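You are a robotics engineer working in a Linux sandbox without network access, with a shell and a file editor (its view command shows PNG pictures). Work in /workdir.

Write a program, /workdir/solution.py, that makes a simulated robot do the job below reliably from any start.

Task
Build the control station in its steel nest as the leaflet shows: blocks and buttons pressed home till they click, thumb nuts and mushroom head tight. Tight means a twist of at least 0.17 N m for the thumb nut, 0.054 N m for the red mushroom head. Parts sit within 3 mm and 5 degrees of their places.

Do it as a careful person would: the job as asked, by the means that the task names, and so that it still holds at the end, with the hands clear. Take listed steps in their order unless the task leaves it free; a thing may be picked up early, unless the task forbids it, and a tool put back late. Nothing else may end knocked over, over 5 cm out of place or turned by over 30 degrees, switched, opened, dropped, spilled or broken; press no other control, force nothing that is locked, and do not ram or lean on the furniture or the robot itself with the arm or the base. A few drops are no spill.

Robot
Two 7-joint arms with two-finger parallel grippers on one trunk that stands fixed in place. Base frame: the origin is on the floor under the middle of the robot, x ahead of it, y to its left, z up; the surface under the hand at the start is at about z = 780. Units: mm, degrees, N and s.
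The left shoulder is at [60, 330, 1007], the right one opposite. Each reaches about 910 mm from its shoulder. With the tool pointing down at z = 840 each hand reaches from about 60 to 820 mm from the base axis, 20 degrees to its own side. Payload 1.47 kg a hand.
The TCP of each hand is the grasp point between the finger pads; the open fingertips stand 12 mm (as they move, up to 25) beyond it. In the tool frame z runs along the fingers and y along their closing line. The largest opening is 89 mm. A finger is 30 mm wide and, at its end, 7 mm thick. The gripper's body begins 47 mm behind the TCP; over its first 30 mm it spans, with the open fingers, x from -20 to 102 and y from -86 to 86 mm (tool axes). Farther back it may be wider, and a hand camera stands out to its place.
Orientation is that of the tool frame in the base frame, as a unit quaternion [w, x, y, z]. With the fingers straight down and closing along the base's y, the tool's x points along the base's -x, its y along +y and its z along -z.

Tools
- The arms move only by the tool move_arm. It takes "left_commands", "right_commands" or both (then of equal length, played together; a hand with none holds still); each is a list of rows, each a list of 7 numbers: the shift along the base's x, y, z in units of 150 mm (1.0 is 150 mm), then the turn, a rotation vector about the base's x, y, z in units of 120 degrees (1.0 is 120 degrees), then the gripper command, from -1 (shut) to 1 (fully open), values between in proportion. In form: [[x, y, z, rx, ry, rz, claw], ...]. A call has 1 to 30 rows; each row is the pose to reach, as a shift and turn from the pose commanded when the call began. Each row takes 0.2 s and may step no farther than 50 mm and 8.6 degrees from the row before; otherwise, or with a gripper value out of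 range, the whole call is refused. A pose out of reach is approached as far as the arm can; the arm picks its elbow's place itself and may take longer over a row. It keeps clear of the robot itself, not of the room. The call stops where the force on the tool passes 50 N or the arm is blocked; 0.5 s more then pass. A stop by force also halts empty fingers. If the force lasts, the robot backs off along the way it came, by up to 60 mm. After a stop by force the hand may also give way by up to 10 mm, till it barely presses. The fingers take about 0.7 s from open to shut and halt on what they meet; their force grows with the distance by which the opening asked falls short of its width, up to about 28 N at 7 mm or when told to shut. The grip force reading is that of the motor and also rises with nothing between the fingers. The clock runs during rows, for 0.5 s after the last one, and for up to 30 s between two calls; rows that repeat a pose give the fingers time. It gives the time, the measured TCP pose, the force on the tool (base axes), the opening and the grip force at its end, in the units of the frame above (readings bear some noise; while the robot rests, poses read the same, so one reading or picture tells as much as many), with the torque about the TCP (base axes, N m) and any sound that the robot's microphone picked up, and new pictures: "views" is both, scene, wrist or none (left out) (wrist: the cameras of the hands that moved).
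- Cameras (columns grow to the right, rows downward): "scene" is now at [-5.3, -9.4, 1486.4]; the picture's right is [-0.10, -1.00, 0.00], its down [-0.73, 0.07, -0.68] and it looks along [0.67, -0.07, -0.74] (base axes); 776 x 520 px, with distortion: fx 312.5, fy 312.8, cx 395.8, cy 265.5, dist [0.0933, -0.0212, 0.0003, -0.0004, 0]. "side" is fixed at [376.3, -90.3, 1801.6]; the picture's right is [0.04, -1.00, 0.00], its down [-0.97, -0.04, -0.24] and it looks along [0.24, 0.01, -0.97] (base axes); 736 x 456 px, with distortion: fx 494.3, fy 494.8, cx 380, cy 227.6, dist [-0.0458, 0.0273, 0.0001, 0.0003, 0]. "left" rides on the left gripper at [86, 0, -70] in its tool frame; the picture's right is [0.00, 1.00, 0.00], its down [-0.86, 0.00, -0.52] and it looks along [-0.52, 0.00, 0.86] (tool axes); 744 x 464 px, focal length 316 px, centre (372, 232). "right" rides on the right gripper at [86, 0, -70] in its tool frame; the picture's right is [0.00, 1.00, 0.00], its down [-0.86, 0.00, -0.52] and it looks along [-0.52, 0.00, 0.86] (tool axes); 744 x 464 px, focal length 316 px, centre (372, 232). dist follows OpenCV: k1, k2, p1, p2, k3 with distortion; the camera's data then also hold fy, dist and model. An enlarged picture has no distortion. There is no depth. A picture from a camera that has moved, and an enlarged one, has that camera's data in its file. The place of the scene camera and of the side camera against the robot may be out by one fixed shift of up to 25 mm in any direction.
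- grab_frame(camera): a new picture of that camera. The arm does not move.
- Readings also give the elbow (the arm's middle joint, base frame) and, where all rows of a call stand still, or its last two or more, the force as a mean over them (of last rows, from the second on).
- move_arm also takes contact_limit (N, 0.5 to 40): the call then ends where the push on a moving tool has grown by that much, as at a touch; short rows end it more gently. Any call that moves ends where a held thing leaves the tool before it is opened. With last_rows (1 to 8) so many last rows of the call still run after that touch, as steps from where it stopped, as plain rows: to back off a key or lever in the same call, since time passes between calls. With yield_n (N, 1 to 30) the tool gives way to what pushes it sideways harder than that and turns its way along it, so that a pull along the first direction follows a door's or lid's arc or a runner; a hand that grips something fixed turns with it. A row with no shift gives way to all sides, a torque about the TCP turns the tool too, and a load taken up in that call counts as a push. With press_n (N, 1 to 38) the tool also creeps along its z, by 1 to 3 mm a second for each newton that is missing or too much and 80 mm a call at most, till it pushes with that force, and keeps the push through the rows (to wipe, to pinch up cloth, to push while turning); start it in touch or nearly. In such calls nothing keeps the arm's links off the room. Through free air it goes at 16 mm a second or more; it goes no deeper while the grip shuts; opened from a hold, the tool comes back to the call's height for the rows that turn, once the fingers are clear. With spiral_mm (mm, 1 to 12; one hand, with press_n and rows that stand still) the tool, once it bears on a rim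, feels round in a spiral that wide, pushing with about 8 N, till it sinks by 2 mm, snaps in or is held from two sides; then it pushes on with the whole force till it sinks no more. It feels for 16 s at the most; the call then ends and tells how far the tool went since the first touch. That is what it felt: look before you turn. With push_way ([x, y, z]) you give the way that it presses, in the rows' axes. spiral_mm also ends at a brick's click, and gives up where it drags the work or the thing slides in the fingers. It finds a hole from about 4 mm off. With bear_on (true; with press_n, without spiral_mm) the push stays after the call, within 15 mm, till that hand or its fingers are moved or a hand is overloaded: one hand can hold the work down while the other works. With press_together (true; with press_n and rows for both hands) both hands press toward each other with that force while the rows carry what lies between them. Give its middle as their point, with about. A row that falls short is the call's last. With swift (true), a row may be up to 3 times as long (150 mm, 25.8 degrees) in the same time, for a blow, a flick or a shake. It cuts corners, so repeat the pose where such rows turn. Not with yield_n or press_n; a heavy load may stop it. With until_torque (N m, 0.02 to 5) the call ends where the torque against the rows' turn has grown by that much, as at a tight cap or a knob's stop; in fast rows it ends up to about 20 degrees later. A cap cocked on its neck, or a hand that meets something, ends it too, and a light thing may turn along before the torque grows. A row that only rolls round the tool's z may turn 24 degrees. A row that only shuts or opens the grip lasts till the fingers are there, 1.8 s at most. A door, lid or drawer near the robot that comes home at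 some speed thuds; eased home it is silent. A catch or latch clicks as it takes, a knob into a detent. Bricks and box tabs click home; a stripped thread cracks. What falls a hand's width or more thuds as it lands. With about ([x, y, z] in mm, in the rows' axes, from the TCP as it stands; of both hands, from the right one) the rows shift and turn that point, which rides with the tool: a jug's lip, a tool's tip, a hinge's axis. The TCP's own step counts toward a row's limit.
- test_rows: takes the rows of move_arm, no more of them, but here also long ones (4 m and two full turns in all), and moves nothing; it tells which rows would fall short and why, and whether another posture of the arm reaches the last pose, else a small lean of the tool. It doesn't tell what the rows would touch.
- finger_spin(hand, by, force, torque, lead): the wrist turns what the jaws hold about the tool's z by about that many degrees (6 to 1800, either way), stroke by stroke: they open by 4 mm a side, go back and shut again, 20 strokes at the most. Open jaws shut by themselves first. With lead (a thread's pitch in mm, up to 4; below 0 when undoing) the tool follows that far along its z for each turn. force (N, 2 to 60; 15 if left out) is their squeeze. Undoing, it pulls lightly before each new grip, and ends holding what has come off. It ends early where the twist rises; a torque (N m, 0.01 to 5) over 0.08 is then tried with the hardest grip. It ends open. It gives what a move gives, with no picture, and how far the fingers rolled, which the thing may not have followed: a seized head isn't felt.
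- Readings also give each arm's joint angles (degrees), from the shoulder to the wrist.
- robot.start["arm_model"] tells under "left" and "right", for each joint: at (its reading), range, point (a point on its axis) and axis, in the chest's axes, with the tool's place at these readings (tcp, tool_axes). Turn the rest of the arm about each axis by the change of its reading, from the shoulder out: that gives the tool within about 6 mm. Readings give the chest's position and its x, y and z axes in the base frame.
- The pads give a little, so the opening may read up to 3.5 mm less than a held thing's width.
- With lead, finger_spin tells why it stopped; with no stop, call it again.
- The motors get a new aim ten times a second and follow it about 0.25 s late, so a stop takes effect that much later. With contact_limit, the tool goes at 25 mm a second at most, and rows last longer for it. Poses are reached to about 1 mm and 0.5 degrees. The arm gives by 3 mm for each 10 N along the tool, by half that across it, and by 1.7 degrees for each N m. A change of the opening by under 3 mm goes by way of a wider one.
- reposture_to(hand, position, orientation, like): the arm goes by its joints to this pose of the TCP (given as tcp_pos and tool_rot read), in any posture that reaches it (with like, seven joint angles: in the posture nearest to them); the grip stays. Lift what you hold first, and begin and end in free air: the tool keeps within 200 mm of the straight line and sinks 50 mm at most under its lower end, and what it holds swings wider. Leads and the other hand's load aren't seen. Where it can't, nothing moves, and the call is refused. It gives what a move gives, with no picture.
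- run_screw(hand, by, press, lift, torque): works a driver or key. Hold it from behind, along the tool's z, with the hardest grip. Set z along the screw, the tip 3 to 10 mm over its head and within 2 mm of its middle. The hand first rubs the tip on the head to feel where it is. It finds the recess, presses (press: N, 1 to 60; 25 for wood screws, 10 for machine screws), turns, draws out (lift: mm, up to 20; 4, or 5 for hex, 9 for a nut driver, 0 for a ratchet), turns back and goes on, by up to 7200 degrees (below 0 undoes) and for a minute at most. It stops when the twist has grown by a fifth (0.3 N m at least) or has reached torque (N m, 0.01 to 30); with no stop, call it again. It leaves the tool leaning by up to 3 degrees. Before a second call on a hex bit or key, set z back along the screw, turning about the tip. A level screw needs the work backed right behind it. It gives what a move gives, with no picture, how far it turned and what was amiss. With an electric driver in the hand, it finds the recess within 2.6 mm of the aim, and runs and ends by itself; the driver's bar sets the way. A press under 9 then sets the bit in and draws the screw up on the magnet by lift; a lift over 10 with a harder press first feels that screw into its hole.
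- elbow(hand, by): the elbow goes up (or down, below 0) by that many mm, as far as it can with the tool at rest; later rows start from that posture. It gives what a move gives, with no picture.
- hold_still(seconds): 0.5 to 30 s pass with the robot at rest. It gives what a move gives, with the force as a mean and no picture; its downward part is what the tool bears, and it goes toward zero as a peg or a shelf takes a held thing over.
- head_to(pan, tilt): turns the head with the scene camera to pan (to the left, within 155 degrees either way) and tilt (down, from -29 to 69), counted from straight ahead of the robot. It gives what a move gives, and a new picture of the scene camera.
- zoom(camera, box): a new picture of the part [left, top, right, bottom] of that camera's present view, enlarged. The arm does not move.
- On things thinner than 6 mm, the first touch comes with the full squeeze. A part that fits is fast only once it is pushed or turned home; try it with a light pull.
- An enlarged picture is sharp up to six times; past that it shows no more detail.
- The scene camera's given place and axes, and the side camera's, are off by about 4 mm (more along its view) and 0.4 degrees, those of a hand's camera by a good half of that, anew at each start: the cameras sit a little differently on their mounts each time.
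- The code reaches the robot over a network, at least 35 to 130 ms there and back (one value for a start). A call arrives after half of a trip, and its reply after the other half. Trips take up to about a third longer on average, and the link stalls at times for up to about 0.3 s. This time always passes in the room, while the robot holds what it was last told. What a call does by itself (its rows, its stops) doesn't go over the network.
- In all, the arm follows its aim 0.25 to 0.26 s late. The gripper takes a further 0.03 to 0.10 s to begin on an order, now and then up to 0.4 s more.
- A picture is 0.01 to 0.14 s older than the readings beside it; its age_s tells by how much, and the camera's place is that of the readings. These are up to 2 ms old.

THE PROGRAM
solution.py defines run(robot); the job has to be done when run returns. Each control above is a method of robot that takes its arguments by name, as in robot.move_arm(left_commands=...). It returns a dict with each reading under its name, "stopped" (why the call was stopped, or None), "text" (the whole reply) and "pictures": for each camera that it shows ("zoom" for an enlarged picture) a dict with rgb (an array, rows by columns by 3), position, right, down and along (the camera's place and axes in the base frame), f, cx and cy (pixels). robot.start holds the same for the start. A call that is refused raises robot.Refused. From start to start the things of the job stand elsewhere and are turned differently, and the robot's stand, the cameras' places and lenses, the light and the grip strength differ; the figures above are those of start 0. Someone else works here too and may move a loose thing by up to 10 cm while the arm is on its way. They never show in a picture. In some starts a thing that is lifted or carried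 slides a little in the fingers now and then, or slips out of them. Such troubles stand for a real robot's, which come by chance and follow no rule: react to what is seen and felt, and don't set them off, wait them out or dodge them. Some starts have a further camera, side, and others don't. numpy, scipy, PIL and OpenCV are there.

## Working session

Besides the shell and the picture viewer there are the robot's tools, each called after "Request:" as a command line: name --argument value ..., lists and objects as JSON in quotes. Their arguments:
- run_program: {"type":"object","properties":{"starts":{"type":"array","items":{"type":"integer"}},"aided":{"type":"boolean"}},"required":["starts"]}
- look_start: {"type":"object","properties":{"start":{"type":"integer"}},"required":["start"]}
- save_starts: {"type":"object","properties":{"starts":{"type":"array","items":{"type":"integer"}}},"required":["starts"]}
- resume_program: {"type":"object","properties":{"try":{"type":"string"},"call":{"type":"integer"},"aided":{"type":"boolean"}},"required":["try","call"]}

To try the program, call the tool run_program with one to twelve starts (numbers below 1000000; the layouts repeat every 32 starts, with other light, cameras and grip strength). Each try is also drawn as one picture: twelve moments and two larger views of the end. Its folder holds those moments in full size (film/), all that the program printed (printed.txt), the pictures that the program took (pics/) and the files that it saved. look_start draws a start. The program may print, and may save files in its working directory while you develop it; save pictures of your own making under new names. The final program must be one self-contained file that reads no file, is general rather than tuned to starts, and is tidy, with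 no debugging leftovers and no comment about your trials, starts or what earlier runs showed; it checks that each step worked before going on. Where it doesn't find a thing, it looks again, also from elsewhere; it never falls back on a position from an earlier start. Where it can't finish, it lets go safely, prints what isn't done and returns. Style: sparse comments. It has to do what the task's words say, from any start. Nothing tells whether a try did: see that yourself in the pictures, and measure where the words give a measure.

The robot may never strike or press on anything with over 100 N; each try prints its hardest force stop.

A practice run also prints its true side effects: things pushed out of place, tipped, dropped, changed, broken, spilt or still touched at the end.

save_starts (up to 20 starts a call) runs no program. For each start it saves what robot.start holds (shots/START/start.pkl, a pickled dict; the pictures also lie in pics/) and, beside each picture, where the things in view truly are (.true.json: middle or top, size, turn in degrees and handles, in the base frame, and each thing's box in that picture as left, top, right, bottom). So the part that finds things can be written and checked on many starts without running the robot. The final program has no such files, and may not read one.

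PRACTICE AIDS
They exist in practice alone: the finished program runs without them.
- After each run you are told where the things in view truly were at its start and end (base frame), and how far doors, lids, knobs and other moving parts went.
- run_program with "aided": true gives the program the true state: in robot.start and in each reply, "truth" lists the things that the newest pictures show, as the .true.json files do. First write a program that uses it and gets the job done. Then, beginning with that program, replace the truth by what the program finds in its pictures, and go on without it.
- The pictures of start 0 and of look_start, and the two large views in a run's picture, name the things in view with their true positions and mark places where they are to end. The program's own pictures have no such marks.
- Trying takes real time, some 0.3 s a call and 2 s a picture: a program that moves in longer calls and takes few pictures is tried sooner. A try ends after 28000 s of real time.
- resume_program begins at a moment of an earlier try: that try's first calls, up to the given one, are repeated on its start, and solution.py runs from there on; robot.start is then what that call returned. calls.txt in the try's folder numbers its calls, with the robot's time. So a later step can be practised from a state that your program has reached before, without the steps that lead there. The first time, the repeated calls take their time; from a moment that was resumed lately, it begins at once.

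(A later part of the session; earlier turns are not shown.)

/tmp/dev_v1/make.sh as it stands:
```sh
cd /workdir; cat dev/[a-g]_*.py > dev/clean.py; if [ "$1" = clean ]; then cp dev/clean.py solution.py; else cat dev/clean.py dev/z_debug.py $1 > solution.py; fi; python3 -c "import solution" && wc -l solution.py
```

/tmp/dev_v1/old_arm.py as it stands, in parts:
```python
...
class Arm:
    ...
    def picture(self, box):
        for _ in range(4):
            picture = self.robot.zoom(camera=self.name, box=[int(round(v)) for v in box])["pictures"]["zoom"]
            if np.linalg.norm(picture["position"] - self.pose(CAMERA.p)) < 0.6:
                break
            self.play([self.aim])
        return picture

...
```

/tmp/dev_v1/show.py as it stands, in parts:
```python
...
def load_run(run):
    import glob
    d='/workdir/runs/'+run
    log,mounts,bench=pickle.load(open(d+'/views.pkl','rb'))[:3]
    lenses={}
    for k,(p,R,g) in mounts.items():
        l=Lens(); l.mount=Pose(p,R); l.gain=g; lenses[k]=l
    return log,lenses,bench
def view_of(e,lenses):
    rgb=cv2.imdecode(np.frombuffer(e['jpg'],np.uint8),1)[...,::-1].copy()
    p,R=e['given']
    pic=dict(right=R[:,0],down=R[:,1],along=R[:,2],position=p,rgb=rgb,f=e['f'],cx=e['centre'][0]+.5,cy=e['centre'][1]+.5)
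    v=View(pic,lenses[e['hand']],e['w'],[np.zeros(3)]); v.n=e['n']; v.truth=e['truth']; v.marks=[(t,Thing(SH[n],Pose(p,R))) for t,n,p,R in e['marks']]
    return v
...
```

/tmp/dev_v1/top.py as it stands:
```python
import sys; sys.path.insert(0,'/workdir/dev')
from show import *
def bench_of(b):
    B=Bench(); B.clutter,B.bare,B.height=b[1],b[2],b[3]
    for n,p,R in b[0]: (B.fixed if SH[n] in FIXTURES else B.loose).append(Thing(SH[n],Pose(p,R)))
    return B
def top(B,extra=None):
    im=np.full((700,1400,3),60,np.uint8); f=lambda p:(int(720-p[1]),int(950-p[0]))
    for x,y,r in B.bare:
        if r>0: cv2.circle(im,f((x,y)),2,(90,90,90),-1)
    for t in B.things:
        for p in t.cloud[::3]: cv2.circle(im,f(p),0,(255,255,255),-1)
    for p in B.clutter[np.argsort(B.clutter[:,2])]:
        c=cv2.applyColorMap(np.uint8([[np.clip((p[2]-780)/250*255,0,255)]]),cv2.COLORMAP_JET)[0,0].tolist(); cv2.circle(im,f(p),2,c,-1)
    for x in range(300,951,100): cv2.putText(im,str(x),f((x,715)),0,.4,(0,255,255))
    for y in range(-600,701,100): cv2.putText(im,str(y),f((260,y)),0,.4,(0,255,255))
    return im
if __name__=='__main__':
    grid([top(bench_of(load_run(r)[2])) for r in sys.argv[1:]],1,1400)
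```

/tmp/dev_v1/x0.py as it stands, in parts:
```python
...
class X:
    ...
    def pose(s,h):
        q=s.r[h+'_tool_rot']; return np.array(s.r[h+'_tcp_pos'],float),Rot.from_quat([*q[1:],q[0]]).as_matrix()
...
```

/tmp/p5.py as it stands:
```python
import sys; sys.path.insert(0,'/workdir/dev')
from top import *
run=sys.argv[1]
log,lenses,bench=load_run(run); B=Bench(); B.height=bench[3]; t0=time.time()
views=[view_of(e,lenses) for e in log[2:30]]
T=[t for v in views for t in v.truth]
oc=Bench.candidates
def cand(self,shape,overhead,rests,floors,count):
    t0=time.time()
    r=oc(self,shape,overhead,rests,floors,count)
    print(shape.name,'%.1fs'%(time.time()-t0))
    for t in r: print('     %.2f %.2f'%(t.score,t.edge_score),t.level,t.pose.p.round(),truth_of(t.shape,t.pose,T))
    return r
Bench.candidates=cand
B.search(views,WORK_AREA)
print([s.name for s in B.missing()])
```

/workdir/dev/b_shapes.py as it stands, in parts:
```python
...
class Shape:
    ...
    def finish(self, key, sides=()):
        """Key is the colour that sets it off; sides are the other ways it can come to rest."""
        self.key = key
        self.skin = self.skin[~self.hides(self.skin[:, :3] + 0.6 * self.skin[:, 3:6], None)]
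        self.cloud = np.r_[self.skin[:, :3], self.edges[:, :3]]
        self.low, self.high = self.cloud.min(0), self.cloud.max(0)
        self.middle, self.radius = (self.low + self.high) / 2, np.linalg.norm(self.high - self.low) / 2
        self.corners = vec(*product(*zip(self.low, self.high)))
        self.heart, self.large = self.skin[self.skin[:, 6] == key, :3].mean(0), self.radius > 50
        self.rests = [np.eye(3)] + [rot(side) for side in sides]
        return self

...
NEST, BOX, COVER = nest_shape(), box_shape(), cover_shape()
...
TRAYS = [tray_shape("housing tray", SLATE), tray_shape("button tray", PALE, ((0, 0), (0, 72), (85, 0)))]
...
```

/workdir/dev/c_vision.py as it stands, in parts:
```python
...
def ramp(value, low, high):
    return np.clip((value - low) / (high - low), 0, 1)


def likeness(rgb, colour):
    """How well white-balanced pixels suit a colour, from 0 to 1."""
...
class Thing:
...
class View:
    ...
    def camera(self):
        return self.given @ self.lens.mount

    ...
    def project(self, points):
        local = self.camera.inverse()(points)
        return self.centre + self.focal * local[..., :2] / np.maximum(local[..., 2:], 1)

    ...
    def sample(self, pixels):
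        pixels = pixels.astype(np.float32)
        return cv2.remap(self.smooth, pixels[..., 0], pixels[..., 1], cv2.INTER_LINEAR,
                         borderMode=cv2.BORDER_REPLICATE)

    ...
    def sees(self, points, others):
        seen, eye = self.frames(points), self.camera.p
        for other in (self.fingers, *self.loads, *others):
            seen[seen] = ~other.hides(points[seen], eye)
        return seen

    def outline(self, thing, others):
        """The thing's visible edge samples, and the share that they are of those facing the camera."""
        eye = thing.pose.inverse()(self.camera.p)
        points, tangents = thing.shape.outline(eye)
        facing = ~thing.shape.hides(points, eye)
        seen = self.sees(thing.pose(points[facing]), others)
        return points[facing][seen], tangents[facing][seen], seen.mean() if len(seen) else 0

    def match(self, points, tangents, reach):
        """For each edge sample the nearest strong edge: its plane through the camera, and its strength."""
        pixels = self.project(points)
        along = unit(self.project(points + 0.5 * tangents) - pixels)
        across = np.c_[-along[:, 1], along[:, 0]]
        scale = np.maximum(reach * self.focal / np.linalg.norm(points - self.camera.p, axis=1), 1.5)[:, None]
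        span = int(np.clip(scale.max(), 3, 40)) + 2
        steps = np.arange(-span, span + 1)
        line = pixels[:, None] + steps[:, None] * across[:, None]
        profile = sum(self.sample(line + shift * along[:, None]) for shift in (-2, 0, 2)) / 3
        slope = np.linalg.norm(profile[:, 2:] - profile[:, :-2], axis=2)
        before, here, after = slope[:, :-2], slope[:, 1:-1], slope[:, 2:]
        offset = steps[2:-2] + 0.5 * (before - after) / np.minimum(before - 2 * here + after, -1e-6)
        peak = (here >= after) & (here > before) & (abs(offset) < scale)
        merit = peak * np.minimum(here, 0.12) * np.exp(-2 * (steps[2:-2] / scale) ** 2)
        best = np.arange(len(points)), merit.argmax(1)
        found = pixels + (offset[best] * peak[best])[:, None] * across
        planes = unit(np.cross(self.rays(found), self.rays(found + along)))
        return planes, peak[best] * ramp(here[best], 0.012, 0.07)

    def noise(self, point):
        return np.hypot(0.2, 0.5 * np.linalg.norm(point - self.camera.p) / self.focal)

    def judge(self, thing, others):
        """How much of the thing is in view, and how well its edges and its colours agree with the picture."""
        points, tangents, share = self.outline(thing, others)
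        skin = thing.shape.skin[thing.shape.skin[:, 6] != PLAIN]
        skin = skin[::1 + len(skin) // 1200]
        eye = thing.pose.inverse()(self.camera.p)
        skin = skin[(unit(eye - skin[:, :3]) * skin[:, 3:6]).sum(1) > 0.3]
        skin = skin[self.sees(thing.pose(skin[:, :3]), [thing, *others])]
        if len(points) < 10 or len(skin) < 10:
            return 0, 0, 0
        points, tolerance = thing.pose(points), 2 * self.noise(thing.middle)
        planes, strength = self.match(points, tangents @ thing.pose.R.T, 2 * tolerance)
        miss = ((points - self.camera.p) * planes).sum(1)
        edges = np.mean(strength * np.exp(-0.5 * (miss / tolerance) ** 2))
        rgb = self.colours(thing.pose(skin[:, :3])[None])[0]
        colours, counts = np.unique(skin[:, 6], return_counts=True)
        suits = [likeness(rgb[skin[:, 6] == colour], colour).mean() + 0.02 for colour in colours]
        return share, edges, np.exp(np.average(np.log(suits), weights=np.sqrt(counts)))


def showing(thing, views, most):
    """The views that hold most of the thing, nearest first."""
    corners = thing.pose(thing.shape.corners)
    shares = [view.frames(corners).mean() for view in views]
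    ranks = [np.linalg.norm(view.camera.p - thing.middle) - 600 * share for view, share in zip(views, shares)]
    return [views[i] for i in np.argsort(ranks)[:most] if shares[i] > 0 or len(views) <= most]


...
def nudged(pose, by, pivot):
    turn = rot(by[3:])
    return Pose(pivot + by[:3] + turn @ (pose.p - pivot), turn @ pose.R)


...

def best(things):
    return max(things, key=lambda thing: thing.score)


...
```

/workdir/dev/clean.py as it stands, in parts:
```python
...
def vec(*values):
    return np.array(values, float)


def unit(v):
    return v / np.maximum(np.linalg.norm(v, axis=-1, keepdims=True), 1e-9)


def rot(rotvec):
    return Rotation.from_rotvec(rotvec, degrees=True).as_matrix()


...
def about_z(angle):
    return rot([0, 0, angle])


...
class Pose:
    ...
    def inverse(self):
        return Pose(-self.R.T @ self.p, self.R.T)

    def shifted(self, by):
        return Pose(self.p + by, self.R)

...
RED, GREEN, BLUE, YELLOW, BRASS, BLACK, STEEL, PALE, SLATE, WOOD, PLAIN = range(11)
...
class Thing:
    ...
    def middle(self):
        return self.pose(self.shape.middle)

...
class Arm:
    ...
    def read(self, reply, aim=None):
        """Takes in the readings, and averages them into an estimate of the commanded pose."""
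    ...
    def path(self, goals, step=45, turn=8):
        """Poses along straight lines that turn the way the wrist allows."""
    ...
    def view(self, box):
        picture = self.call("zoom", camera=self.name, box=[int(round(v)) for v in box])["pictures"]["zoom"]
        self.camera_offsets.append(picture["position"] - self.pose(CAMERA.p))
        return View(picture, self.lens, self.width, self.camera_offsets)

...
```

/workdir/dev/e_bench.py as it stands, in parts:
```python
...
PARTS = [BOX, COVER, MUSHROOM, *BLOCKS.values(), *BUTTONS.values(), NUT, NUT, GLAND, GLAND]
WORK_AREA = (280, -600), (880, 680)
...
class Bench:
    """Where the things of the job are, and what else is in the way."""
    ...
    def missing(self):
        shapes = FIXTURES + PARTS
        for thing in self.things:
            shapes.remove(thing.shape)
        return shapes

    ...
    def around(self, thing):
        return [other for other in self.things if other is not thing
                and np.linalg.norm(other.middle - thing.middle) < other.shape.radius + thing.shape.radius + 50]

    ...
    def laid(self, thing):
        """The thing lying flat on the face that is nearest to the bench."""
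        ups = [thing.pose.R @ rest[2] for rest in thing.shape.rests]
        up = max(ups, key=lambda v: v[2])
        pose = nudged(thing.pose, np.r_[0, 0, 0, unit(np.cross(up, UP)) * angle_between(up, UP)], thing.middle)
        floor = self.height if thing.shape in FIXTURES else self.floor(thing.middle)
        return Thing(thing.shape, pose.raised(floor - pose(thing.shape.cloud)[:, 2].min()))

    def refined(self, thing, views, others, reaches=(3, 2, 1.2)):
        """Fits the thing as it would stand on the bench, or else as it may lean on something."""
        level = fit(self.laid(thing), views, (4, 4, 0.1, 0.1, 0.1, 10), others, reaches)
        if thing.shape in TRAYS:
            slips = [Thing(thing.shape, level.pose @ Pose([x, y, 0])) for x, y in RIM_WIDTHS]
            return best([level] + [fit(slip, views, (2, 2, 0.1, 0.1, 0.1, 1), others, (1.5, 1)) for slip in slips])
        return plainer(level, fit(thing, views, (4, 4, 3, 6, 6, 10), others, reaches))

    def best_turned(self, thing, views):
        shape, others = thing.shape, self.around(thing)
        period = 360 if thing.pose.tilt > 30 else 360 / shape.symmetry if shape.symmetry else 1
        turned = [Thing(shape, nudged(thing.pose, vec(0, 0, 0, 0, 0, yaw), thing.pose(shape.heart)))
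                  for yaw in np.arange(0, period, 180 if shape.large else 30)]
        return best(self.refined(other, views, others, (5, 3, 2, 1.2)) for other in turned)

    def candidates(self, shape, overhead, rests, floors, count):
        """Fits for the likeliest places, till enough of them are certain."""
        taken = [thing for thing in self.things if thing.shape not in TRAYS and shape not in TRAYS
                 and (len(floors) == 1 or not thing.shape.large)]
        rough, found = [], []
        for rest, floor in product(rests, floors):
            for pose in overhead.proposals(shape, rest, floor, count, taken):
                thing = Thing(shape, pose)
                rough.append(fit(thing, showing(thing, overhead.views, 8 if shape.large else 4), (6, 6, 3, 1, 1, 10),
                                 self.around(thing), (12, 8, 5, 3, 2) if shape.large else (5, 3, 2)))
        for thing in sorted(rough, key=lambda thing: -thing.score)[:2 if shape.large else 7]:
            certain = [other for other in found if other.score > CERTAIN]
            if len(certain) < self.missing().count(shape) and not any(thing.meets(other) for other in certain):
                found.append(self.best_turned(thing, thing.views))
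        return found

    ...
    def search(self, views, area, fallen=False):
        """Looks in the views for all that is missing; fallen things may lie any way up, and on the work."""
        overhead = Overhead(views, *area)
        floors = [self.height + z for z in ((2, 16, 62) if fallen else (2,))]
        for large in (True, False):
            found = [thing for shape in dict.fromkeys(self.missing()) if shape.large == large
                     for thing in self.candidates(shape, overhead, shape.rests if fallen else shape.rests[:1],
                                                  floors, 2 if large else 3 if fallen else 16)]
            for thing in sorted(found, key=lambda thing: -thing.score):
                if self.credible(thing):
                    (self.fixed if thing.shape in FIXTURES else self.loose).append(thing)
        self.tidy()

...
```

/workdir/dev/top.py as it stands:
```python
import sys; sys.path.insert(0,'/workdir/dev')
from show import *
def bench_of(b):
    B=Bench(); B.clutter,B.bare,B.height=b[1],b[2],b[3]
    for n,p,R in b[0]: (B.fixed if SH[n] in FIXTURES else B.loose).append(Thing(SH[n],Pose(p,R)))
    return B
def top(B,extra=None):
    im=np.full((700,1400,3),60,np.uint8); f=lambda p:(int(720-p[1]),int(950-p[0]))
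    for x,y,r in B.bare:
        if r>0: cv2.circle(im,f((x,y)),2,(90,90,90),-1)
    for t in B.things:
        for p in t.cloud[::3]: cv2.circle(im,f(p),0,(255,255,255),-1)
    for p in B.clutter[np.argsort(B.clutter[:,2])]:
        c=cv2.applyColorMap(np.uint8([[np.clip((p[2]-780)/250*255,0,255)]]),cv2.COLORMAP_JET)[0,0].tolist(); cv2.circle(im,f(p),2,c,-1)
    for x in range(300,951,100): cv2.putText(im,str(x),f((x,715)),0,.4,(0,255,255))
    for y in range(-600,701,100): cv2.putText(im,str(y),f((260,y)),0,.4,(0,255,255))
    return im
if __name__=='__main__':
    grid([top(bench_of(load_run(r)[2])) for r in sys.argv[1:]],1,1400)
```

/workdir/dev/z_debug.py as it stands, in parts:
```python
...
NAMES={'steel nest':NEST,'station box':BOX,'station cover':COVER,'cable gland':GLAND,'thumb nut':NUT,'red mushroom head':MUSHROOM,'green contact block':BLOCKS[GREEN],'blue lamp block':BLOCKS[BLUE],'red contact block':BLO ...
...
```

```bash
cd /workdir; python3 - <<'EOF'
import re
p='dev/c_vision.py'; s=open(p).read()
old=s[s.index("    def match(self, points, tangents, reach):"):s.index("        scale = np.maximum(reach * self.focal")]
new='''    def directions(self, points, tangents):
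        along = unit(self.project(points + 0.5 * tangents) - self.project(points))
        return along, np.c_[-along[:, 1], along[:, 0]]

    def match(self, points, tangents, reach):
        """For each edge sample the nearest strong edge: its plane through the camera, and its strength."""
        pixels, (along, across) = self.project(points), self.directions(points, tangents)
'''
s=s.replace(old,new)
old=s[s.index("    def judge(self, thing, others):"):s.index("def showing(")]
new='''    def colour_scores(self, thing, others, shifts=np.zeros((1, 3)), samples=1200):
        """How well the thing's colours agree with the picture, for each shift of the thing."""
        skin = thing.shape.skin[thing.shape.skin[:, 6] != PLAIN]
        skin = skin[::1 + len(skin) // samples]
        skin = skin[(unit(thing.pose.inverse()(self.camera.p) - skin[:, :3]) * skin[:, 3:6]).sum(1) > 0.3]
        skin = skin[self.sees(thing.pose(skin[:, :3]), [thing, *others])]
        if len(skin) < 10:
            return np.zeros(len(shifts))
        rgb = self.colours(thing.pose(skin[:, :3]) + shifts[:, None])
        colours, counts = np.unique(skin[:, 6], return_counts=True)
        suits = [likeness(rgb[:, skin[:, 6] == colour], colour).mean(1) + 0.02 for colour in colours]
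        return np.exp(np.average(np.log(suits), axis=0, weights=np.sqrt(counts)))

    def judge(self, thing, others):
        """How much of the thing is in view, and how well its edges and its colours agree with the picture."""
        points, tangents, share = self.outline(thing, others)
        if len(points) < 10:
            return 0, 0, 0
        points, tolerance = thing.pose(points), 2 * self.noise(thing.middle)
        planes, strength = self.match(points, tangents @ thing.pose.R.T, 2 * tolerance)
        miss = ((points - self.camera.p) * planes).sum(1)
        return share, np.mean(strength * np.exp(-0.5 * (miss / tolerance) ** 2)), self.colour_scores(thing, others)[0]

    def scan(self, thing, others, shifts):
        """A rough score for each shift of the thing."""
        points, tangents, share = self.outline(thing, others)
        if len(points) < 10:
            return np.zeros(len(shifts))
        points = thing.pose(points)
        across = self.directions(points, tangents @ thing.pose.R.T)[1]
        across *= 1.3 * self.focal / np.linalg.norm(thing.middle - self.camera.p)
        pixels = self.project(points + shifts[:, None])
        contrast = np.linalg.norm(self.sample(pixels + across) - self.sample(pixels - across), axis=2)
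        return share * ramp(contrast, 0.02, 0.12).mean(1) * self.colour_scores(thing, others, shifts, 400)


'''
s=s.replace(old,new)
s=s.replace('''def best(things):''','''def likely_poses(thing, views, others, count=5):
    """The best of all turns and of the shifts close by."""
    shape, shifts = thing.shape, vec(*product(np.arange(-10, 11, 1.4), np.arange(-10, 11, 1.4), [0]))
    period = 360 if thing.pose.tilt > 30 else 360 / shape.symmetry if shape.symmetry else 1
    found = []
    for yaw in np.arange(0, period, 12):
        turned = Thing(shape, nudged(thing.pose, vec(0, 0, 0, 0, 0, yaw), thing.middle))
        scores = sum(view.scan(turned, others, shifts) for view in views)
        found.append((scores.max(), turned.pose.shifted(shifts[scores.argmax()])))
    return [pose for _, pose in sorted(found, key=first, reverse=True)[:count]]


def best(things):''')
open(p,'w').write(s)
p='dev/e_bench.py'; s=open(p).read()
old=s[s.index("    def best_turned("):s.index("    def candidates(")]
new='''    def best_turned(self, thing, views):
        shape, others = thing.shape, self.around(thing)
        if shape.large:
            poses = [thing.pose @ Pose(R=about_z(yaw)) for yaw in range(0, 360 // shape.symmetry, 180)]
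        else:
            poses = likely_poses(self.laid(thing), views, others)
        return best(self.refined(Thing(shape, pose), views, others, (4, 3, 2, 1.2)) for pose in poses)

'''
s=s.replace(old,new)
open(p,'w').write(s)
EOF
python3 /tmp/p5.py 013_start1 > /tmp/o1 & python3 /tmp/p5.py 013_start11 > /tmp/o11; wait; cat /tmp/o1 /tmp/o11
```

```text
nest 5.7s
     0.72 0.72 True [572.  29. 781.] err xy [-0.1 -0.4] foot 0.4 yaw 0.3 tilt 0.1/0
housing tray 4.9s
     0.44 0.78 True [558. 314. 780.] err xy [ 0.2 -0.9] foot 0.1 yaw 0.0 tilt 0.0/0
     0.08 0.17 True [590. 308. 781.] err xy [32.4 -6.6] foot 0.6 yaw -9.9 tilt 0.0/0
button tray 4.3s
     0.82 0.85 True [ 558. -255.  781.] err xy [ 0.3 -0.4] foot 0.2 yaw -0.0 tilt 0.2/0
box 9.4s
     0.56 0.73 True [490. 315. 781.] err xy [ 0.2 -0.5] foot -3.2 yaw -0.1 tilt 0.1/0
     0.17 0.44 True [490. 289. 781.] err xy [  0.5 -25.7] foot -3.2 yaw -0.1 tilt 0.0/0
cover 5.2s
     0.66 0.76 False [581. 314. 783.] err xy [ 0.4 -0.7] foot -1.6 yaw -0.0 tilt 0.8/0
mushroom head 1.4s
     0.84 0.83 True [ 622. -374.  785.] err xy [ 0.7 -0.8] foot 1.6 yaw 0.0 tilt 0.0/4
green contact block 5.2s
     0.71 0.79 True [468. -43. 781.] err xy [-0.2 -0.4] foot 0.6 yaw -0.1 tilt 0.0/0
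blue lamp block 3.7s
     0.69 0.83 True [ 537. -375.  785.] err xy [0.6 0. ] foot 0.6 yaw -0.3 tilt 0.0/0
red contact block 4.3s
     0.79 0.87 True [747. -41. 781.] err xy [ 0.3 -1. ] foot 0.6 yaw -0.3 tilt 0.0/0
run button 1.3s
     0.77 0.83 True [ 512. -202.  785.] err xy [ 0.2 -0.4] foot 0.6 yaw 0.0 tilt 0.0/0
pilot lens 1.7s
     0.61 0.75 True [ 695. -132.  781.] err xy [ 0.4 -0.5] foot 0.6 yaw 0.0 tilt 0.0/0
stop actuator 1.6s
     0.64 0.77 True [ 655. -277.  785.] err xy [ 0.3 -0.4] foot 0.6 yaw 0.0 tilt 0.0/0
thumb nut 1.7s
     0.71 0.74 True [474.  10. 781.] err xy [ 0.7 -0.6] foot 0.6 yaw 0.0 tilt 0.0/0
     0.69 0.77 True [ 730. -190.  781.] err xy [-0.3 -0.1] foot 0.6 yaw 0.0 tilt 0.0/0
gland 8.4s
     0.76 0.81 True [724. 199. 781.] err xy [ 0.1 -0.8] foot 0.6 yaw 0.2 tilt 0.0/0
     0.62 0.66 True [562. 438. 785.] err xy [ 0.1 -0.7] foot 0.6 yaw 0.1 tilt 0.0/0
[]
nest 5.8s
     0.84 0.83 True [434. 126. 780.] err xy [ 0.1 -0.8] foot -0.1 yaw 0.3 tilt 0.0/0
housing tray 5.2s
     0.51 0.82 True [558. 414. 780.] err xy [ 0.  -0.9] foot -0.3 yaw 0.0 tilt 0.1/0
     0.08 0.16 True [584. 409. 780.] err xy [26.  -6.1] foot -0.1 yaw -16.2 tilt 0.0/0
button tray 4.6s
     0.84 0.87 True [ 558. -156.  780.] err xy [ 0.3 -0.8] foot -0.2 yaw 0.0 tilt 0.1/0
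box 7.2s
     0.67 0.81 False [490. 414. 783.] err xy [ 0.2 -0.5] foot -1.2 yaw -0.0 tilt 0.4/0
cover 5.4s
     0.73 0.78 False [580. 414. 784.] err xy [ 0.2 -0.7] foot -1.2 yaw -0.0 tilt 1.2/0
mushroom head 1.4s
     0.87 0.86 True [ 465. -186.  784.] err xy [ 0.1 -0.6] foot -0.1 yaw 0.0 tilt 0.0/0
green contact block 5.7s
     0.83 0.86 True [ 509. -110.  784.] err xy [ 0.2 -0.8] foot -0.1 yaw 0.1 tilt 0.0/0
blue lamp block 3.8s
     0.68 0.84 True [640. -91. 784.] err xy [ 0.5 -0.7] foot -0.1 yaw -1.3 tilt 0.0/0
red contact block 3.9s
     0.74 0.86 True [660.  95. 780.] err xy [ 0.7 -1.2] foot -0.1 yaw 0.2 tilt 0.0/0
run button 1.3s
     0.73 0.78 True [ 559. -241.  784.] err xy [ 0.5 -0.8] foot -0.0 yaw 0.0 tilt 0.0/0
pilot lens 1.8s
     0.70 0.82 True [662.  35. 780.] err xy [ 0.3 -0.6] foot -0.1 yaw 0.0 tilt 0.0/0
stop actuator 1.7s
     0.75 0.90 True [585.  58. 780.] err xy [-0.3 -1.1] foot -0.1 yaw 0.0 tilt 0.0/0
thumb nut 1.5s
     0.86 0.85 True [600. 220. 780.] err xy [-0.6 -1.3] foot -0.1 yaw 0.0 tilt 0.0/0
     0.85 0.84 True [648. 151. 780.] err xy [-0.4 -0.9] foot -0.1 yaw 0.0 tilt 0.0/0
gland 7.9s
     0.73 0.82 True [653. 407. 784.] err xy [ 0.1 -0.2] foot -0.1 yaw 0.3 tilt 0.0/0
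     0.78 0.82 True [744.  40. 780.] err xy [ 0.5 -0.3] foot -0.1 yaw -1.1 tilt 0.0/0
[]
```

```bash
cd /workdir; python3 - <<'EOF'
p='dev/e_bench.py'; s=open(p).read()
old=s[s.index("        for large in (True, False):"):s.index("            for thing in sorted(found, key=lambda thing: -thing.score):\n                if self.credible")]
new='''        for group in ([NEST, BOX, COVER], TRAYS, PARTS[2:]):
            found = [thing for shape in dict.fromkeys(self.missing()) if shape in group
                     for thing in self.candidates(shape, overhead, shape.rests if fallen else shape.rests[:1],
                                                  floors, 2 if shape.large else 3 if fallen else 16)]
'''
s=s.replace(old,new)
open(p,'w').write(s)
p='dev/b_shapes.py'; s=open(p).read()
s=s.replace("        self.heart, self.large = self.skin[self.skin[:, 6] == key, :3].mean(0), self.radius > 50\n        self.rests = [np.eye(3)] + [rot(side) for side in sides]","        self.large, self.rests = self.radius > 50, [np.eye(3)] + [rot(side) for side in sides]")
open(p,'w').write(s)
EOF
grep -n heart dev/[a-g]_*.py; sh dev/make.sh
cat > /tmp/p6.py <<'EOF'
import sys; sys.path.insert(0,'/workdir/dev')
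from top import *
for run in sys.argv[1:]:
    log,lenses,bench=load_run(run); B=Bench(); B.height=bench[3]; t0=time.time()
    views=[view_of(e,lenses) for e in log[2:30]]; B.search(views,WORK_AREA)
    T=[t for v in views for t in v.truth]
    print(run,time.time()-t0,[s.name for s in B.missing()],[(t.shape.name,round(t.score,2)) for t in B.things if t.score<0.65])
    print(' worst',max(min(np.linalg.norm(t.middle[:2]-u['centre'][:2]) for u in T if NAMES.get(u['name']) is t.shape) for t in B.things))
EOF
python3 /tmp/p6.py 013_start1 013_start3 > /tmp/o1 & python3 /tmp/p6.py 013_start11 013_start14 > /tmp/o11; wait; cat /tmp/o1 /tmp/o11
```

```text
1875 solution.py
013_start1 55.89584684371948 [] [('box', np.float64(0.56)), ('stop actuator', np.float64(0.64)), ('gland', np.float64(0.62)), ('pilot lens', np.float64(0.61))]
 worst 1.0537851085667382
013_start3 57.492448568344116 [] [('pilot lens', np.float64(0.62)), ('run button', np.float64(0.55))]
 worst 1.3340749291662817
013_start11 52.84527373313904 [] []
 worst 1.4201105829118514
013_start14 54.37065100669861 [] [('pilot lens', np.float64(0.62))]
 worst 0.8848607262221287
```

Request:
run_program --starts '[0,1,2,3,4,5,11,14]' --aided true

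```text
start 0: the program ran to its end; ended at 1083 s after 614 calls; force stops 0; side effects: cs head is still touched; picture: runs/014_start0/film.png
truly, at the start (base frame, mm): steel nest middle [690.0, -20.0, 789.0], turned -91.0 degrees; station box middle [578.0, 258.0, 817.0], turned -86.0 degrees; cable gland middle [734.0, 328.0, 794.0], turned -86.0 degrees; cable gland middle [543.0, -26.0, 790.0], turned 5.0 degrees; station cover middle [668.0, 264.0, 795.0], turned -86.0 degrees; green contact block middle [624.0, -319.0, 801.0], turned -85.0 degrees; blue lamp block middle [736.0, -412.0, 801.0], turned -179.0 degrees; red contact block middle [692.0, -241.0, 801.0], turned 78.0 degrees; thumb nut middle [680.0, -181.0, 792.0], turned 32.0 degrees; thumb nut middle [554.0, -70.0, 788.0], turned -83.0 degrees; green run button middle [563.0, -413.0, 797.0], turned 159.0 degrees; blue pilot lens middle [832.0, -234.0, 794.0], turned 57.0 degrees; stop actuator middle [749.0, -210.0, 803.0], turned -109.0 degrees; red mushroom head middle [731.0, -358.0, 795.0], turned 179.0 degrees; button tray middle [658.0, -305.0, 787.0], turned -90.0 degrees; orange wooden block middle [535.0, -520.0, 802.0], turned -14.0 degrees
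truly, at the end (base frame, mm): steel nest middle [690.0, -20.0, 789.0], turned -91.0 degrees; station box middle [691.0, -21.0, 823.0], turned -91.0 degrees; cable gland middle [693.0, 84.0, 810.0], turned 89.0 degrees; cable gland middle [688.0, -125.0, 810.0], turned -91.0 degrees; station cover middle [691.0, -21.0, 831.0], turned -91.0 degrees; green contact block middle [692.0, 21.0, 812.0], turned -92.0 degrees; blue lamp block middle [691.0, -21.0, 812.0], turned -91.0 degrees; red contact block middle [690.0, -63.0, 812.0], turned 89.0 degrees; thumb nut middle [689.0, -100.0, 850.0], turned -70.0 degrees; thumb nut middle [692.0, 59.0, 850.0], turned -77.0 degrees; green run button middle [692.0, 21.0, 845.0], turned -127.0 degrees; blue pilot lens middle [691.0, -21.0, 847.0], turned 160.0 degrees; stop actuator middle [460.0, -270.0, 799.0], turned 147.0 degrees; red mushroom head middle [460.0, -269.0, 827.0], turned 45.0 degrees; button tray middle [658.0, -305.0, 787.0], turned -90.0 degrees; orange wooden block middle [535.0, -520.0, 802.0], turned -14.0 degrees
cover: it slipped out of the fingers
mushroom head: it does not go in
mushroom head: the spot is taken
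mushroom head: the spot is taken
mushroom head: the spot is taken
mushroom head: the spot is taken
mushroom head: the spot is taken
mushroom head: the spot is taken
mushroom head: the spot is taken
mushroom head: the spot is taken
mushroom head: the spot is taken
mushroom head: the spot is taken
mushroom head: the spot is taken
mushroom head: the spot is taken
mushroom head: the spot is taken
standing clear: the spot is taken
standing clear: the spot is taken
standing clear: the spot is taken
Not done: mushroom head

start 1: the program ran to its end; ended at 449 s after 196 calls; force stops 0; side effects: none; picture: runs/014_start1/film.png
truly, at the start (base frame, mm): steel nest middle [572.0, 29.0, 789.0], turned -88.0 degrees; station box middle [490.0, 315.0, 817.0], turned -90.0 degrees; cable gland middle [562.0, 439.0, 794.0], turned -11.0 degrees; cable gland middle [724.0, 200.0, 790.0], turned -2.0 degrees; station cover middle [580.0, 315.0, 795.0], turned -90.0 degrees; green contact block middle [468.0, -43.0, 797.0], turned 162.0 degrees; blue lamp block middle [536.0, -375.0, 801.0], turned -11.0 degrees; red contact block middle [747.0, -40.0, 797.0], turned 133.0 degrees; thumb nut middle [473.0, 11.0, 788.0], turned 26.0 degrees; thumb nut middle [730.0, -190.0, 788.0], turned 46.0 degrees; green run button middle [512.0, -202.0, 797.0], turned 0.0 degrees; blue pilot lens middle [695.0, -132.0, 794.0], turned 98.0 degrees; stop actuator middle [655.0, -277.0, 803.0], turned -9.0 degrees; red mushroom head middle [621.0, -373.0, 796.0], turned -123.0 degrees; housing tray middle [558.0, 315.0, 787.0], turned -90.0 degrees; button tray middle [558.0, -255.0, 787.0], turned -90.0 degrees
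truly, at the end (base frame, mm): steel nest middle [572.0, 29.0, 789.0], turned -88.0 degrees; station box middle [572.0, 29.0, 823.0], turned -88.0 degrees; cable gland middle [562.0, 439.0, 794.0], turned -11.0 degrees; cable gland middle [724.0, 200.0, 790.0], turned -2.0 degrees; station cover middle [580.0, 315.0, 795.0], turned -90.0 degrees; green contact block middle [571.0, 71.0, 812.0], turned 92.0 degrees; blue lamp block middle [572.0, 29.0, 812.0], turned -88.0 degrees; red contact block middle [574.0, -13.0, 812.0], turned 92.0 degrees; thumb nut middle [473.0, 11.0, 788.0], turned 26.0 degrees; thumb nut middle [730.0, -190.0, 788.0], turned 46.0 degrees; green run button middle [512.0, -202.0, 797.0], turned 0.0 degrees; blue pilot lens middle [695.0, -132.0, 794.0], turned 98.0 degrees; stop actuator middle [655.0, -277.0, 803.0], turned -9.0 degrees; red mushroom head middle [621.0, -373.0, 796.0], turned -123.0 degrees; orange wooden block middle [427.0, -475.0, 802.0], turned -3.0 degrees; yellow wooden block middle [430.0, -545.0, 802.0], turned 8.0 degrees
gland: it needs another grip
gland: no hand can get hold of it
gland: there is no clear way
gland: there is no clear way
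gland: there is no clear way
gland: there is no clear way
gland: there is no clear way
gland: there is no clear way
gland: there is no clear way
gland: there is no clear way
gland: there is no clear way
gland: there is no clear way
gland: there is no clear way
gland: there is no clear way
Not done: gland, gland, cover, thumb nut, thumb nut, run button, pilot lens, stop actuator, mushroom head

start 2: the program ran to its end; ended at 173 s after 98 calls; force stops 0; side effects: cs box is still touched; picture: runs/014_start2/film.png
truly, at the start (base frame, mm): steel nest middle [483.0, 15.0, 789.0], turned -174.0 degrees; station box middle [535.0, 257.0, 817.0], turned -91.0 degrees; cable gland middle [685.0, 227.0, 794.0], turned -61.0 degrees; cable gland middle [716.0, 67.0, 790.0], turned -53.0 degrees; station cover middle [625.0, 255.0, 795.0], turned -91.0 degrees; green contact block middle [646.0, -83.0, 797.0], turned 147.0 degrees; blue lamp block middle [609.0, -260.0, 801.0], turned 30.0 degrees; red contact block middle [703.0, -10.0, 797.0], turned -4.0 degrees; thumb nut middle [731.0, -112.0, 788.0], turned -31.0 degrees; thumb nut middle [660.0, -181.0, 792.0], turned 35.0 degrees; green run button middle [532.0, -285.0, 797.0], turned 11.0 degrees; blue pilot lens middle [525.0, -233.0, 798.0], turned 153.0 degrees; stop actuator middle [784.0, -90.0, 799.0], turned -156.0 degrees; red mushroom head middle [662.0, -413.0, 795.0], turned 106.0 degrees; button tray middle [608.0, -305.0, 787.0], turned -90.0 degrees; orange wooden block middle [491.0, -504.0, 802.0], turned -7.0 degrees
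truly, at the end (base frame, mm): steel nest middle [483.0, 15.0, 789.0], turned -174.0 degrees; station box middle [535.0, 257.0, 839.0], turned -91.0 degrees; cable gland middle [685.0, 227.0, 794.0], turned -61.0 degrees; cable gland middle [716.0, 67.0, 790.0], turned -53.0 degrees; station cover middle [625.0, 255.0, 795.0], turned -91.0 degrees; green contact block middle [646.0, -83.0, 797.0], turned 147.0 degrees; blue lamp block middle [609.0, -260.0, 801.0], turned 30.0 degrees; red contact block middle [703.0, -10.0, 797.0], turned -4.0 degrees; thumb nut middle [731.0, -112.0, 788.0], turned -31.0 degrees; thumb nut middle [660.0, -181.0, 792.0], turned 35.0 degrees; green run button middle [532.0, -285.0, 797.0], turned 11.0 degrees; blue pilot lens middle [525.0, -233.0, 798.0], turned 153.0 degrees; stop actuator middle [784.0, -90.0, 799.0], turned -156.0 degrees; red mushroom head middle [662.0, -413.0, 795.0], turned 106.0 degrees; housing tray middle [603.0, 256.0, 787.0], turned -91.0 degrees; orange wooden block middle [491.0, -504.0, 802.0], turned -7.0 degrees
box: there is no clear way
box: there is no clear way
box: there is no clear way
box: there is no clear way
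box: there is no clear way
box: there is no clear way
box: there is no clear way
box: there is no clear way
box: there is no clear way
box: there is no clear way
box: there is no clear way
box: there is no clear way
box: there is no clear way
box: there is no clear way
standing clear: there is no clear way
standing clear: there is no clear way
standing clear: there is no clear way
Not done: box, green contact block, blue lamp block, red contact block, gland, gland, cover, thumb nut, thumb nut, run button, pilot lens, stop actuator, mushroom head

start 3: the program ran to its end; ended at 1391 s after 878 calls; force stops 0; side effects: cs head is still touched; picture: runs/014_start3/film.png
truly, at the start (base frame, mm): steel nest middle [575.0, 133.0, 789.0], turned -94.0 degrees; station box middle [518.0, 435.0, 817.0], turned 104.0 degrees; cable gland middle [640.0, 301.0, 794.0], turned -163.0 degrees; cable gland middle [413.0, 425.0, 790.0], turned -149.0 degrees; station cover middle [719.0, 202.0, 791.0], turned 92.0 degrees; green contact block middle [516.0, -45.0, 801.0], turned -164.0 degrees; blue lamp block middle [464.0, -263.0, 801.0], turned 64.0 degrees; red contact block middle [478.0, 47.0, 797.0], turned 141.0 degrees; thumb nut middle [447.0, 191.0, 788.0], turned 16.0 degrees; thumb nut middle [732.0, -105.0, 788.0], turned 164.0 degrees; green run button middle [661.0, -107.0, 797.0], turned -18.0 degrees; blue pilot lens middle [715.0, -6.0, 794.0], turned 30.0 degrees; stop actuator middle [608.0, -176.0, 803.0], turned 167.0 degrees; red mushroom head middle [494.0, -168.0, 795.0], turned -166.0 degrees; button tray middle [558.0, -155.0, 787.0], turned -90.0 degrees; housing tray middle [558.0, 415.0, 787.0], turned -90.0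 degrees
truly, at the end (base frame, mm): steel nest middle [575.0, 133.0, 789.0], turned -94.0 degrees; station box middle [575.0, 133.0, 823.0], turned -94.0 degrees; cable gland middle [583.0, 238.0, 810.0], turned 86.0 degrees; cable gland middle [568.0, 29.0, 810.0], turned -92.0 degrees; station cover middle [576.0, 134.0, 831.0], turned -94.0 degrees; green contact block middle [578.0, 175.0, 812.0], turned -94.0 degrees; blue lamp block middle [575.0, 133.0, 812.0], turned 86.0 degrees; red contact block middle [572.0, 92.0, 812.0], turned 86.0 degrees; thumb nut middle [581.0, 213.0, 850.0], turned -39.0 degrees; thumb nut middle [569.0, 54.0, 850.0], turned 164.0 degrees; green run button middle [579.0, 176.0, 845.0], turned 23.0 degrees; blue pilot lens middle [576.0, 134.0, 847.0], turned 55.0 degrees; stop actuator middle [679.0, 608.0, 799.0], turned 108.0 degrees; red mushroom head middle [679.0, 609.0, 827.0], turned 120.0 degrees; housing tray middle [558.0, 415.0, 787.0], turned -90.0 degrees; wing nut middle [954.0, 498.0, 791.0], turned 50.0 degrees
box: there is no clear way
gland: there is no clear way
gland: no hand can get hold of it
gland: there is no clear way
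mushroom head: it does not go in
mushroom head: the spot is taken
mushroom head: the spot is taken
mushroom head: the spot is taken
mushroom head: the spot is taken
mushroom head: the spot is taken
mushroom head: the spot is taken
mushroom head: the spot is taken
mushroom head: the spot is taken
mushroom head: the spot is taken
mushroom head: the spot is taken
mushroom head: the spot is taken
mushroom head: the spot is taken
mushroom head: the spot is taken
standing clear: the spot is taken
standing clear: the spot is taken
standing clear: the spot is taken
Not done: mushroom head

start 4: the program ran to its end; ended at 887 s after 557 calls; force stops 0; side effects: cs head is still touched; picture: runs/014_start4/film.png
truly, at the start (base frame, mm): steel nest middle [443.0, 27.0, 789.0], turned -81.0 degrees; station box middle [489.0, 307.0, 817.0], turned -88.0 degrees; cable gland middle [643.0, 439.0, 794.0], turned -1.0 degrees; cable gland middle [543.0, 14.0, 790.0], turned -156.0 degrees; station cover middle [579.0, 311.0, 795.0], turned -88.0 degrees; green contact block middle [735.0, -170.0, 797.0], turned -146.0 degrees; blue lamp block middle [642.0, -332.0, 801.0], turned -44.0 degrees; red contact block middle [729.0, -75.0, 797.0], turned -179.0 degrees; thumb nut middle [665.0, -61.0, 788.0], turned 12.0 degrees; thumb nut middle [658.0, -3.0, 788.0], turned -58.0 degrees; green run button middle [661.0, -196.0, 797.0], turned -144.0 degrees; blue pilot lens middle [716.0, -10.0, 795.0], turned -101.0 degrees; stop actuator middle [540.0, -178.0, 803.0], turned -94.0 degrees; red mushroom head middle [605.0, -200.0, 795.0], turned 99.0 degrees; button tray middle [558.0, -255.0, 787.0], turned -90.0 degrees; orange wooden block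 middle [474.0, -482.0, 802.0], turned -13.0 degrees
truly, at the end (base frame, mm): steel nest middle [443.0, 27.0, 789.0], turned -81.0 degrees; station box middle [443.0, 28.0, 823.0], turned -81.0 degrees; cable gland middle [427.0, 131.0, 810.0], turned 99.0 degrees; cable gland middle [458.0, -75.0, 810.0], turned -81.0 degrees; station cover middle [443.0, 28.0, 831.0], turned -81.0 degrees; green contact block middle [436.0, 69.0, 812.0], turned -81.0 degrees; blue lamp block middle [443.0, 28.0, 812.0], turned -81.0 degrees; red contact block middle [449.0, -14.0, 812.0], turned 99.0 degrees; thumb nut middle [431.0, 107.0, 850.0], turned 15.0 degrees; thumb nut middle [454.0, -51.0, 850.0], turned -73.0 degrees; green run button middle [437.0, 70.0, 845.0], turned -90.0 degrees; blue pilot lens middle [443.0, 28.0, 847.0], turned -64.0 degrees; stop actuator middle [346.0, -440.0, 800.0], turned 99.0 degrees; red mushroom head middle [350.0, -440.0, 827.0], turned -99.0 degrees; orange wooden block middle [474.0, -482.0, 802.0], turned -13.0 degrees; yellow wooden block middle [465.0, -551.0, 802.0], turned -2.0 degrees
mushroom head: it does not go in
mushroom head: the spot is taken
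mushroom head: the spot is taken
mushroom head: the spot is taken
mushroom head: the spot is taken
mushroom head: the spot is taken
mushroom head: the spot is taken
mushroom head: the spot is taken
mushroom head: the spot is taken
mushroom head: the spot is taken
mushroom head: the spot is taken
mushroom head: the spot is taken
mushroom head: the spot is taken
mushroom head: the spot is taken
standing clear: the spot is taken
standing clear: the spot is taken
standing clear: the spot is taken
Not done: mushroom head

start 5: the program ran to its end; ended at 169 s after 98 calls; force stops 0; side effects: cs box is still touched; picture: runs/014_start5/film.png
truly, at the start (base frame, mm): steel nest middle [650.0, -30.0, 789.0], turned -89.0 degrees; station box middle [524.0, 261.0, 817.0], turned -85.0 degrees; cable gland middle [685.0, 159.0, 794.0], turned -135.0 degrees; cable gland middle [786.0, 257.0, 790.0], turned -57.0 degrees; station cover middle [614.0, 268.0, 795.0], turned -85.0 degrees; green contact block middle [539.0, 7.0, 797.0], turned 141.0 degrees; blue lamp block middle [566.0, -416.0, 801.0], turned -115.0 degrees; red contact block middle [648.0, -220.0, 801.0], turned -11.0 degrees; thumb nut middle [514.0, -80.0, 788.0], turned 160.0 degrees; thumb nut middle [474.0, -316.0, 788.0], turned 88.0 degrees; green run button middle [516.0, -423.0, 797.0], turned 18.0 degrees; blue pilot lens middle [782.0, -93.0, 794.0], turned -177.0 degrees; stop actuator middle [771.0, -240.0, 799.0], turned 44.0 degrees; red mushroom head middle [707.0, -279.0, 796.0], turned 137.0 degrees; orange wooden block middle [492.0, -546.0, 802.0], turned -6.0 degrees; button tray middle [608.0, -305.0, 787.0], turned -90.0 degrees
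truly, at the end (base frame, mm): steel nest middle [650.0, -30.0, 789.0], turned -89.0 degrees; station box middle [524.0, 260.0, 840.0], turned -85.0 degrees; cable gland middle [685.0, 159.0, 794.0], turned -135.0 degrees; cable gland middle [786.0, 257.0, 790.0], turned -57.0 degrees; station cover middle [614.0, 268.0, 795.0], turned -85.0 degrees; green contact block middle [539.0, 7.0, 797.0], turned 141.0 degrees; blue lamp block middle [566.0, -416.0, 801.0], turned -115.0 degrees; red contact block middle [648.0, -220.0, 801.0], turned -11.0 degrees; thumb nut middle [514.0, -80.0, 788.0], turned 160.0 degrees; thumb nut middle [474.0, -316.0, 788.0], turned 88.0 degrees; green run button middle [516.0, -423.0, 797.0], turned 18.0 degrees; blue pilot lens middle [782.0, -93.0, 794.0], turned -177.0 degrees; stop actuator middle [771.0, -240.0, 799.0], turned 44.0 degrees; red mushroom head middle [707.0, -279.0, 796.0], turned 137.0 degrees; housing tray middle [592.0, 266.0, 787.0], turned -85.0 degrees; orange wooden block middle [492.0, -546.0, 802.0], turned -6.0 degrees
box: there is no clear way
box: there is no clear way
box: there is no clear way
box: there is no clear way
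box: there is no clear way
box: there is no clear way
box: there is no clear way
box: there is no clear way
box: there is no clear way
box: there is no clear way
box: there is no clear way
box: there is no clear way
box: there is no clear way
box: there is no clear way
standing clear: there is no clear way
standing clear: there is no clear way
standing clear: there is no clear way
Not done: box, green contact block, blue lamp block, red contact block, gland, gland, cover, thumb nut, thumb nut, run button, pilot lens, stop actuator, mushroom head

start 11: the program ran to its end; ended at 1038 s after 354 calls; force stops 0; side effects: none; picture: runs/014_start11/film.png
truly, at the start (base frame, mm): steel nest middle [434.0, 127.0, 789.0], turned 66.0 degrees; station box middle [490.0, 415.0, 817.0], turned -90.0 degrees; cable gland middle [653.0, 407.0, 794.0], turned 2.0 degrees; cable gland middle [743.0, 40.0, 790.0], turned 38.0 degrees; station cover middle [580.0, 415.0, 795.0], turned -90.0 degrees; green contact block middle [509.0, -109.0, 801.0], turned 161.0 degrees; blue lamp block middle [640.0, -90.0, 801.0], turned -68.0 degrees; red contact block middle [659.0, 96.0, 797.0], turned -144.0 degrees; thumb nut middle [601.0, 221.0, 788.0], turned 60.0 degrees; thumb nut middle [648.0, 152.0, 788.0], turned 124.0 degrees; green run button middle [558.0, -240.0, 797.0], turned 0.0 degrees; blue pilot lens middle [662.0, 36.0, 794.0], turned 76.0 degrees; stop actuator middle [585.0, 59.0, 799.0], turned 76.0 degrees; red mushroom head middle [465.0, -185.0, 795.0], turned 117.0 degrees; button tray middle [558.0, -155.0, 787.0], turned -90.0 degrees; orange wooden block middle [478.0, -375.0, 802.0], turned -8.0 degrees
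truly, at the end (base frame, mm): steel nest middle [434.0, 127.0, 789.0], turned 66.0 degrees; station box middle [434.0, 126.0, 823.0], turned 66.0 degrees; cable gland middle [653.0, 407.0, 794.0], turned 2.0 degrees; cable gland middle [476.0, 222.0, 810.0], turned 66.0 degrees; station cover middle [350.0, 310.0, 791.0], turned 90.0 degrees; green contact block middle [417.0, 88.0, 812.0], turned -114.0 degrees; blue lamp block middle [434.0, 126.0, 812.0], turned -114.0 degrees; red contact block middle [451.0, 165.0, 812.0], turned -114.0 degrees; thumb nut middle [601.0, 221.0, 788.0], turned 60.0 degrees; thumb nut middle [648.0, 152.0, 788.0], turned 124.0 degrees; green run button middle [558.0, -240.0, 797.0], turned 0.0 degrees; blue pilot lens middle [662.0, 36.0, 794.0], turned 76.0 degrees; stop actuator middle [585.0, 59.0, 799.0], turned 76.0 degrees; red mushroom head middle [465.0, -185.0, 795.0], turned 117.0 degrees; yellow wooden block middle [475.0, -444.0, 802.0], turned 3.0 degrees; orange wooden block middle [478.0, -375.0, 802.0], turned -8.0 degrees
gland: something is in the way of the fingers
gland: there is no clear way
gland: no hand can get hold of it
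gland: no hand can get hold of it
gland: no hand can get hold of it
gland: no hand can get hold of it
gland: no hand can get hold of it
gland: no hand can get hold of it
gland: no hand can get hold of it
gland: no hand can get hold of it
gland: no hand can get hold of it
gland: no hand can get hold of it
gland: no hand can get hold of it
gland: no hand can get hold of it
gland: no hand can get hold of it
Not done: gland, cover, thumb nut, thumb nut, run button, pilot lens, stop actuator, mushroom head

start 14: the program ran to its end; ended at 992 s after 323 calls; force stops 0; side effects: none; picture: runs/014_start14/film.png
truly, at the start (base frame, mm): steel nest middle [563.0, 130.0, 789.0], turned -90.0 degrees; station box middle [490.0, 415.0, 817.0], turned -90.0 degrees; cable gland middle [649.0, 422.0, 794.0], turned -139.0 degrees; cable gland middle [429.0, 239.0, 790.0], turned 50.0 degrees; station cover middle [580.0, 415.0, 795.0], turned -90.0 degrees; green contact block middle [414.0, -122.0, 797.0], turned 20.0 degrees; blue lamp block middle [571.0, -121.0, 801.0], turned -133.0 degrees; red contact block middle [484.0, -107.0, 801.0], turned -157.0 degrees; thumb nut middle [461.0, 96.0, 788.0], turned 124.0 degrees; thumb nut middle [665.0, 214.0, 788.0], turned -101.0 degrees; green run button middle [617.0, -223.0, 797.0], turned 100.0 degrees; blue pilot lens middle [646.0, 122.0, 794.0], turned 148.0 degrees; stop actuator middle [696.0, 138.0, 799.0], turned -93.0 degrees; red mushroom head middle [656.0, -152.0, 796.0], turned 54.0 degrees; button tray middle [558.0, -155.0, 787.0], turned -90.0 degrees; orange wooden block middle [441.0, -387.0, 802.0], turned -11.0 degrees
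truly, at the end (base frame, mm): steel nest middle [563.0, 130.0, 789.0], turned -90.0 degrees; station box middle [564.0, 130.0, 823.0], turned -90.0 degrees; cable gland middle [649.0, 422.0, 794.0], turned -139.0 degrees; cable gland middle [564.0, 25.0, 810.0], turned -90.0 degrees; station cover middle [351.0, 319.0, 791.0], turned 90.0 degrees; green contact block middle [563.0, 172.0, 812.0], turned 90.0 degrees; blue lamp block middle [564.0, 130.0, 812.0], turned -90.0 degrees; red contact block middle [564.0, 88.0, 812.0], turned -90.0 degrees; thumb nut middle [461.0, 96.0, 788.0], turned 124.0 degrees; thumb nut middle [665.0, 214.0, 788.0], turned -101.0 degrees; green run button middle [617.0, -223.0, 797.0], turned 100.0 degrees; blue pilot lens middle [646.0, 122.0, 794.0], turned 148.0 degrees; stop actuator middle [696.0, 138.0, 799.0], turned -93.0 degrees; red mushroom head middle [656.0, -152.0, 796.0], turned 54.0 degrees; yellow wooden block middle [434.0, -457.0, 802.0], turned 0.0 degrees; orange wooden block middle [441.0, -387.0, 802.0], turned -11.0 degrees
gland: there is no clear way
gland: no hand can get hold of it
gland: no hand can get hold of it
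gland: no hand can get hold of it
gland: no hand can get hold of it
gland: no hand can get hold of it
gland: no hand can get hold of it
gland: no hand can get hold of it
gland: no hand can get hold of it
gland: no hand can get hold of it
gland: no hand can get hold of it
gland: no hand can get hold of it
gland: no hand can get hold of it
gland: no hand can get hold of it
Not done: gland, cover, thumb nut, thumb nut, run button, pilot lens, stop actuator, mushroom head
```

```bash
cd /workdir; python3 dev/top.py 014_start2 014_start11; for s in 2 5 11 14 1; do grep -m1 height runs/014_start$s/log.txt; done
```

```text
[ 117 c87] height 779.84 missing [] clutter 6562 leads 2 real 534
[ 113 c87] height 779.98 missing [] clutter 6844 leads 3 real 536
[ 122 c87] height 779.92 missing [] clutter 11480 leads 4 real 564
[ 115 c87] height 780.05 missing [] clutter 10906 leads 3 real 564
[ 124 c87] height 779.62 missing [] clutter 9459 leads 2 real 572
```

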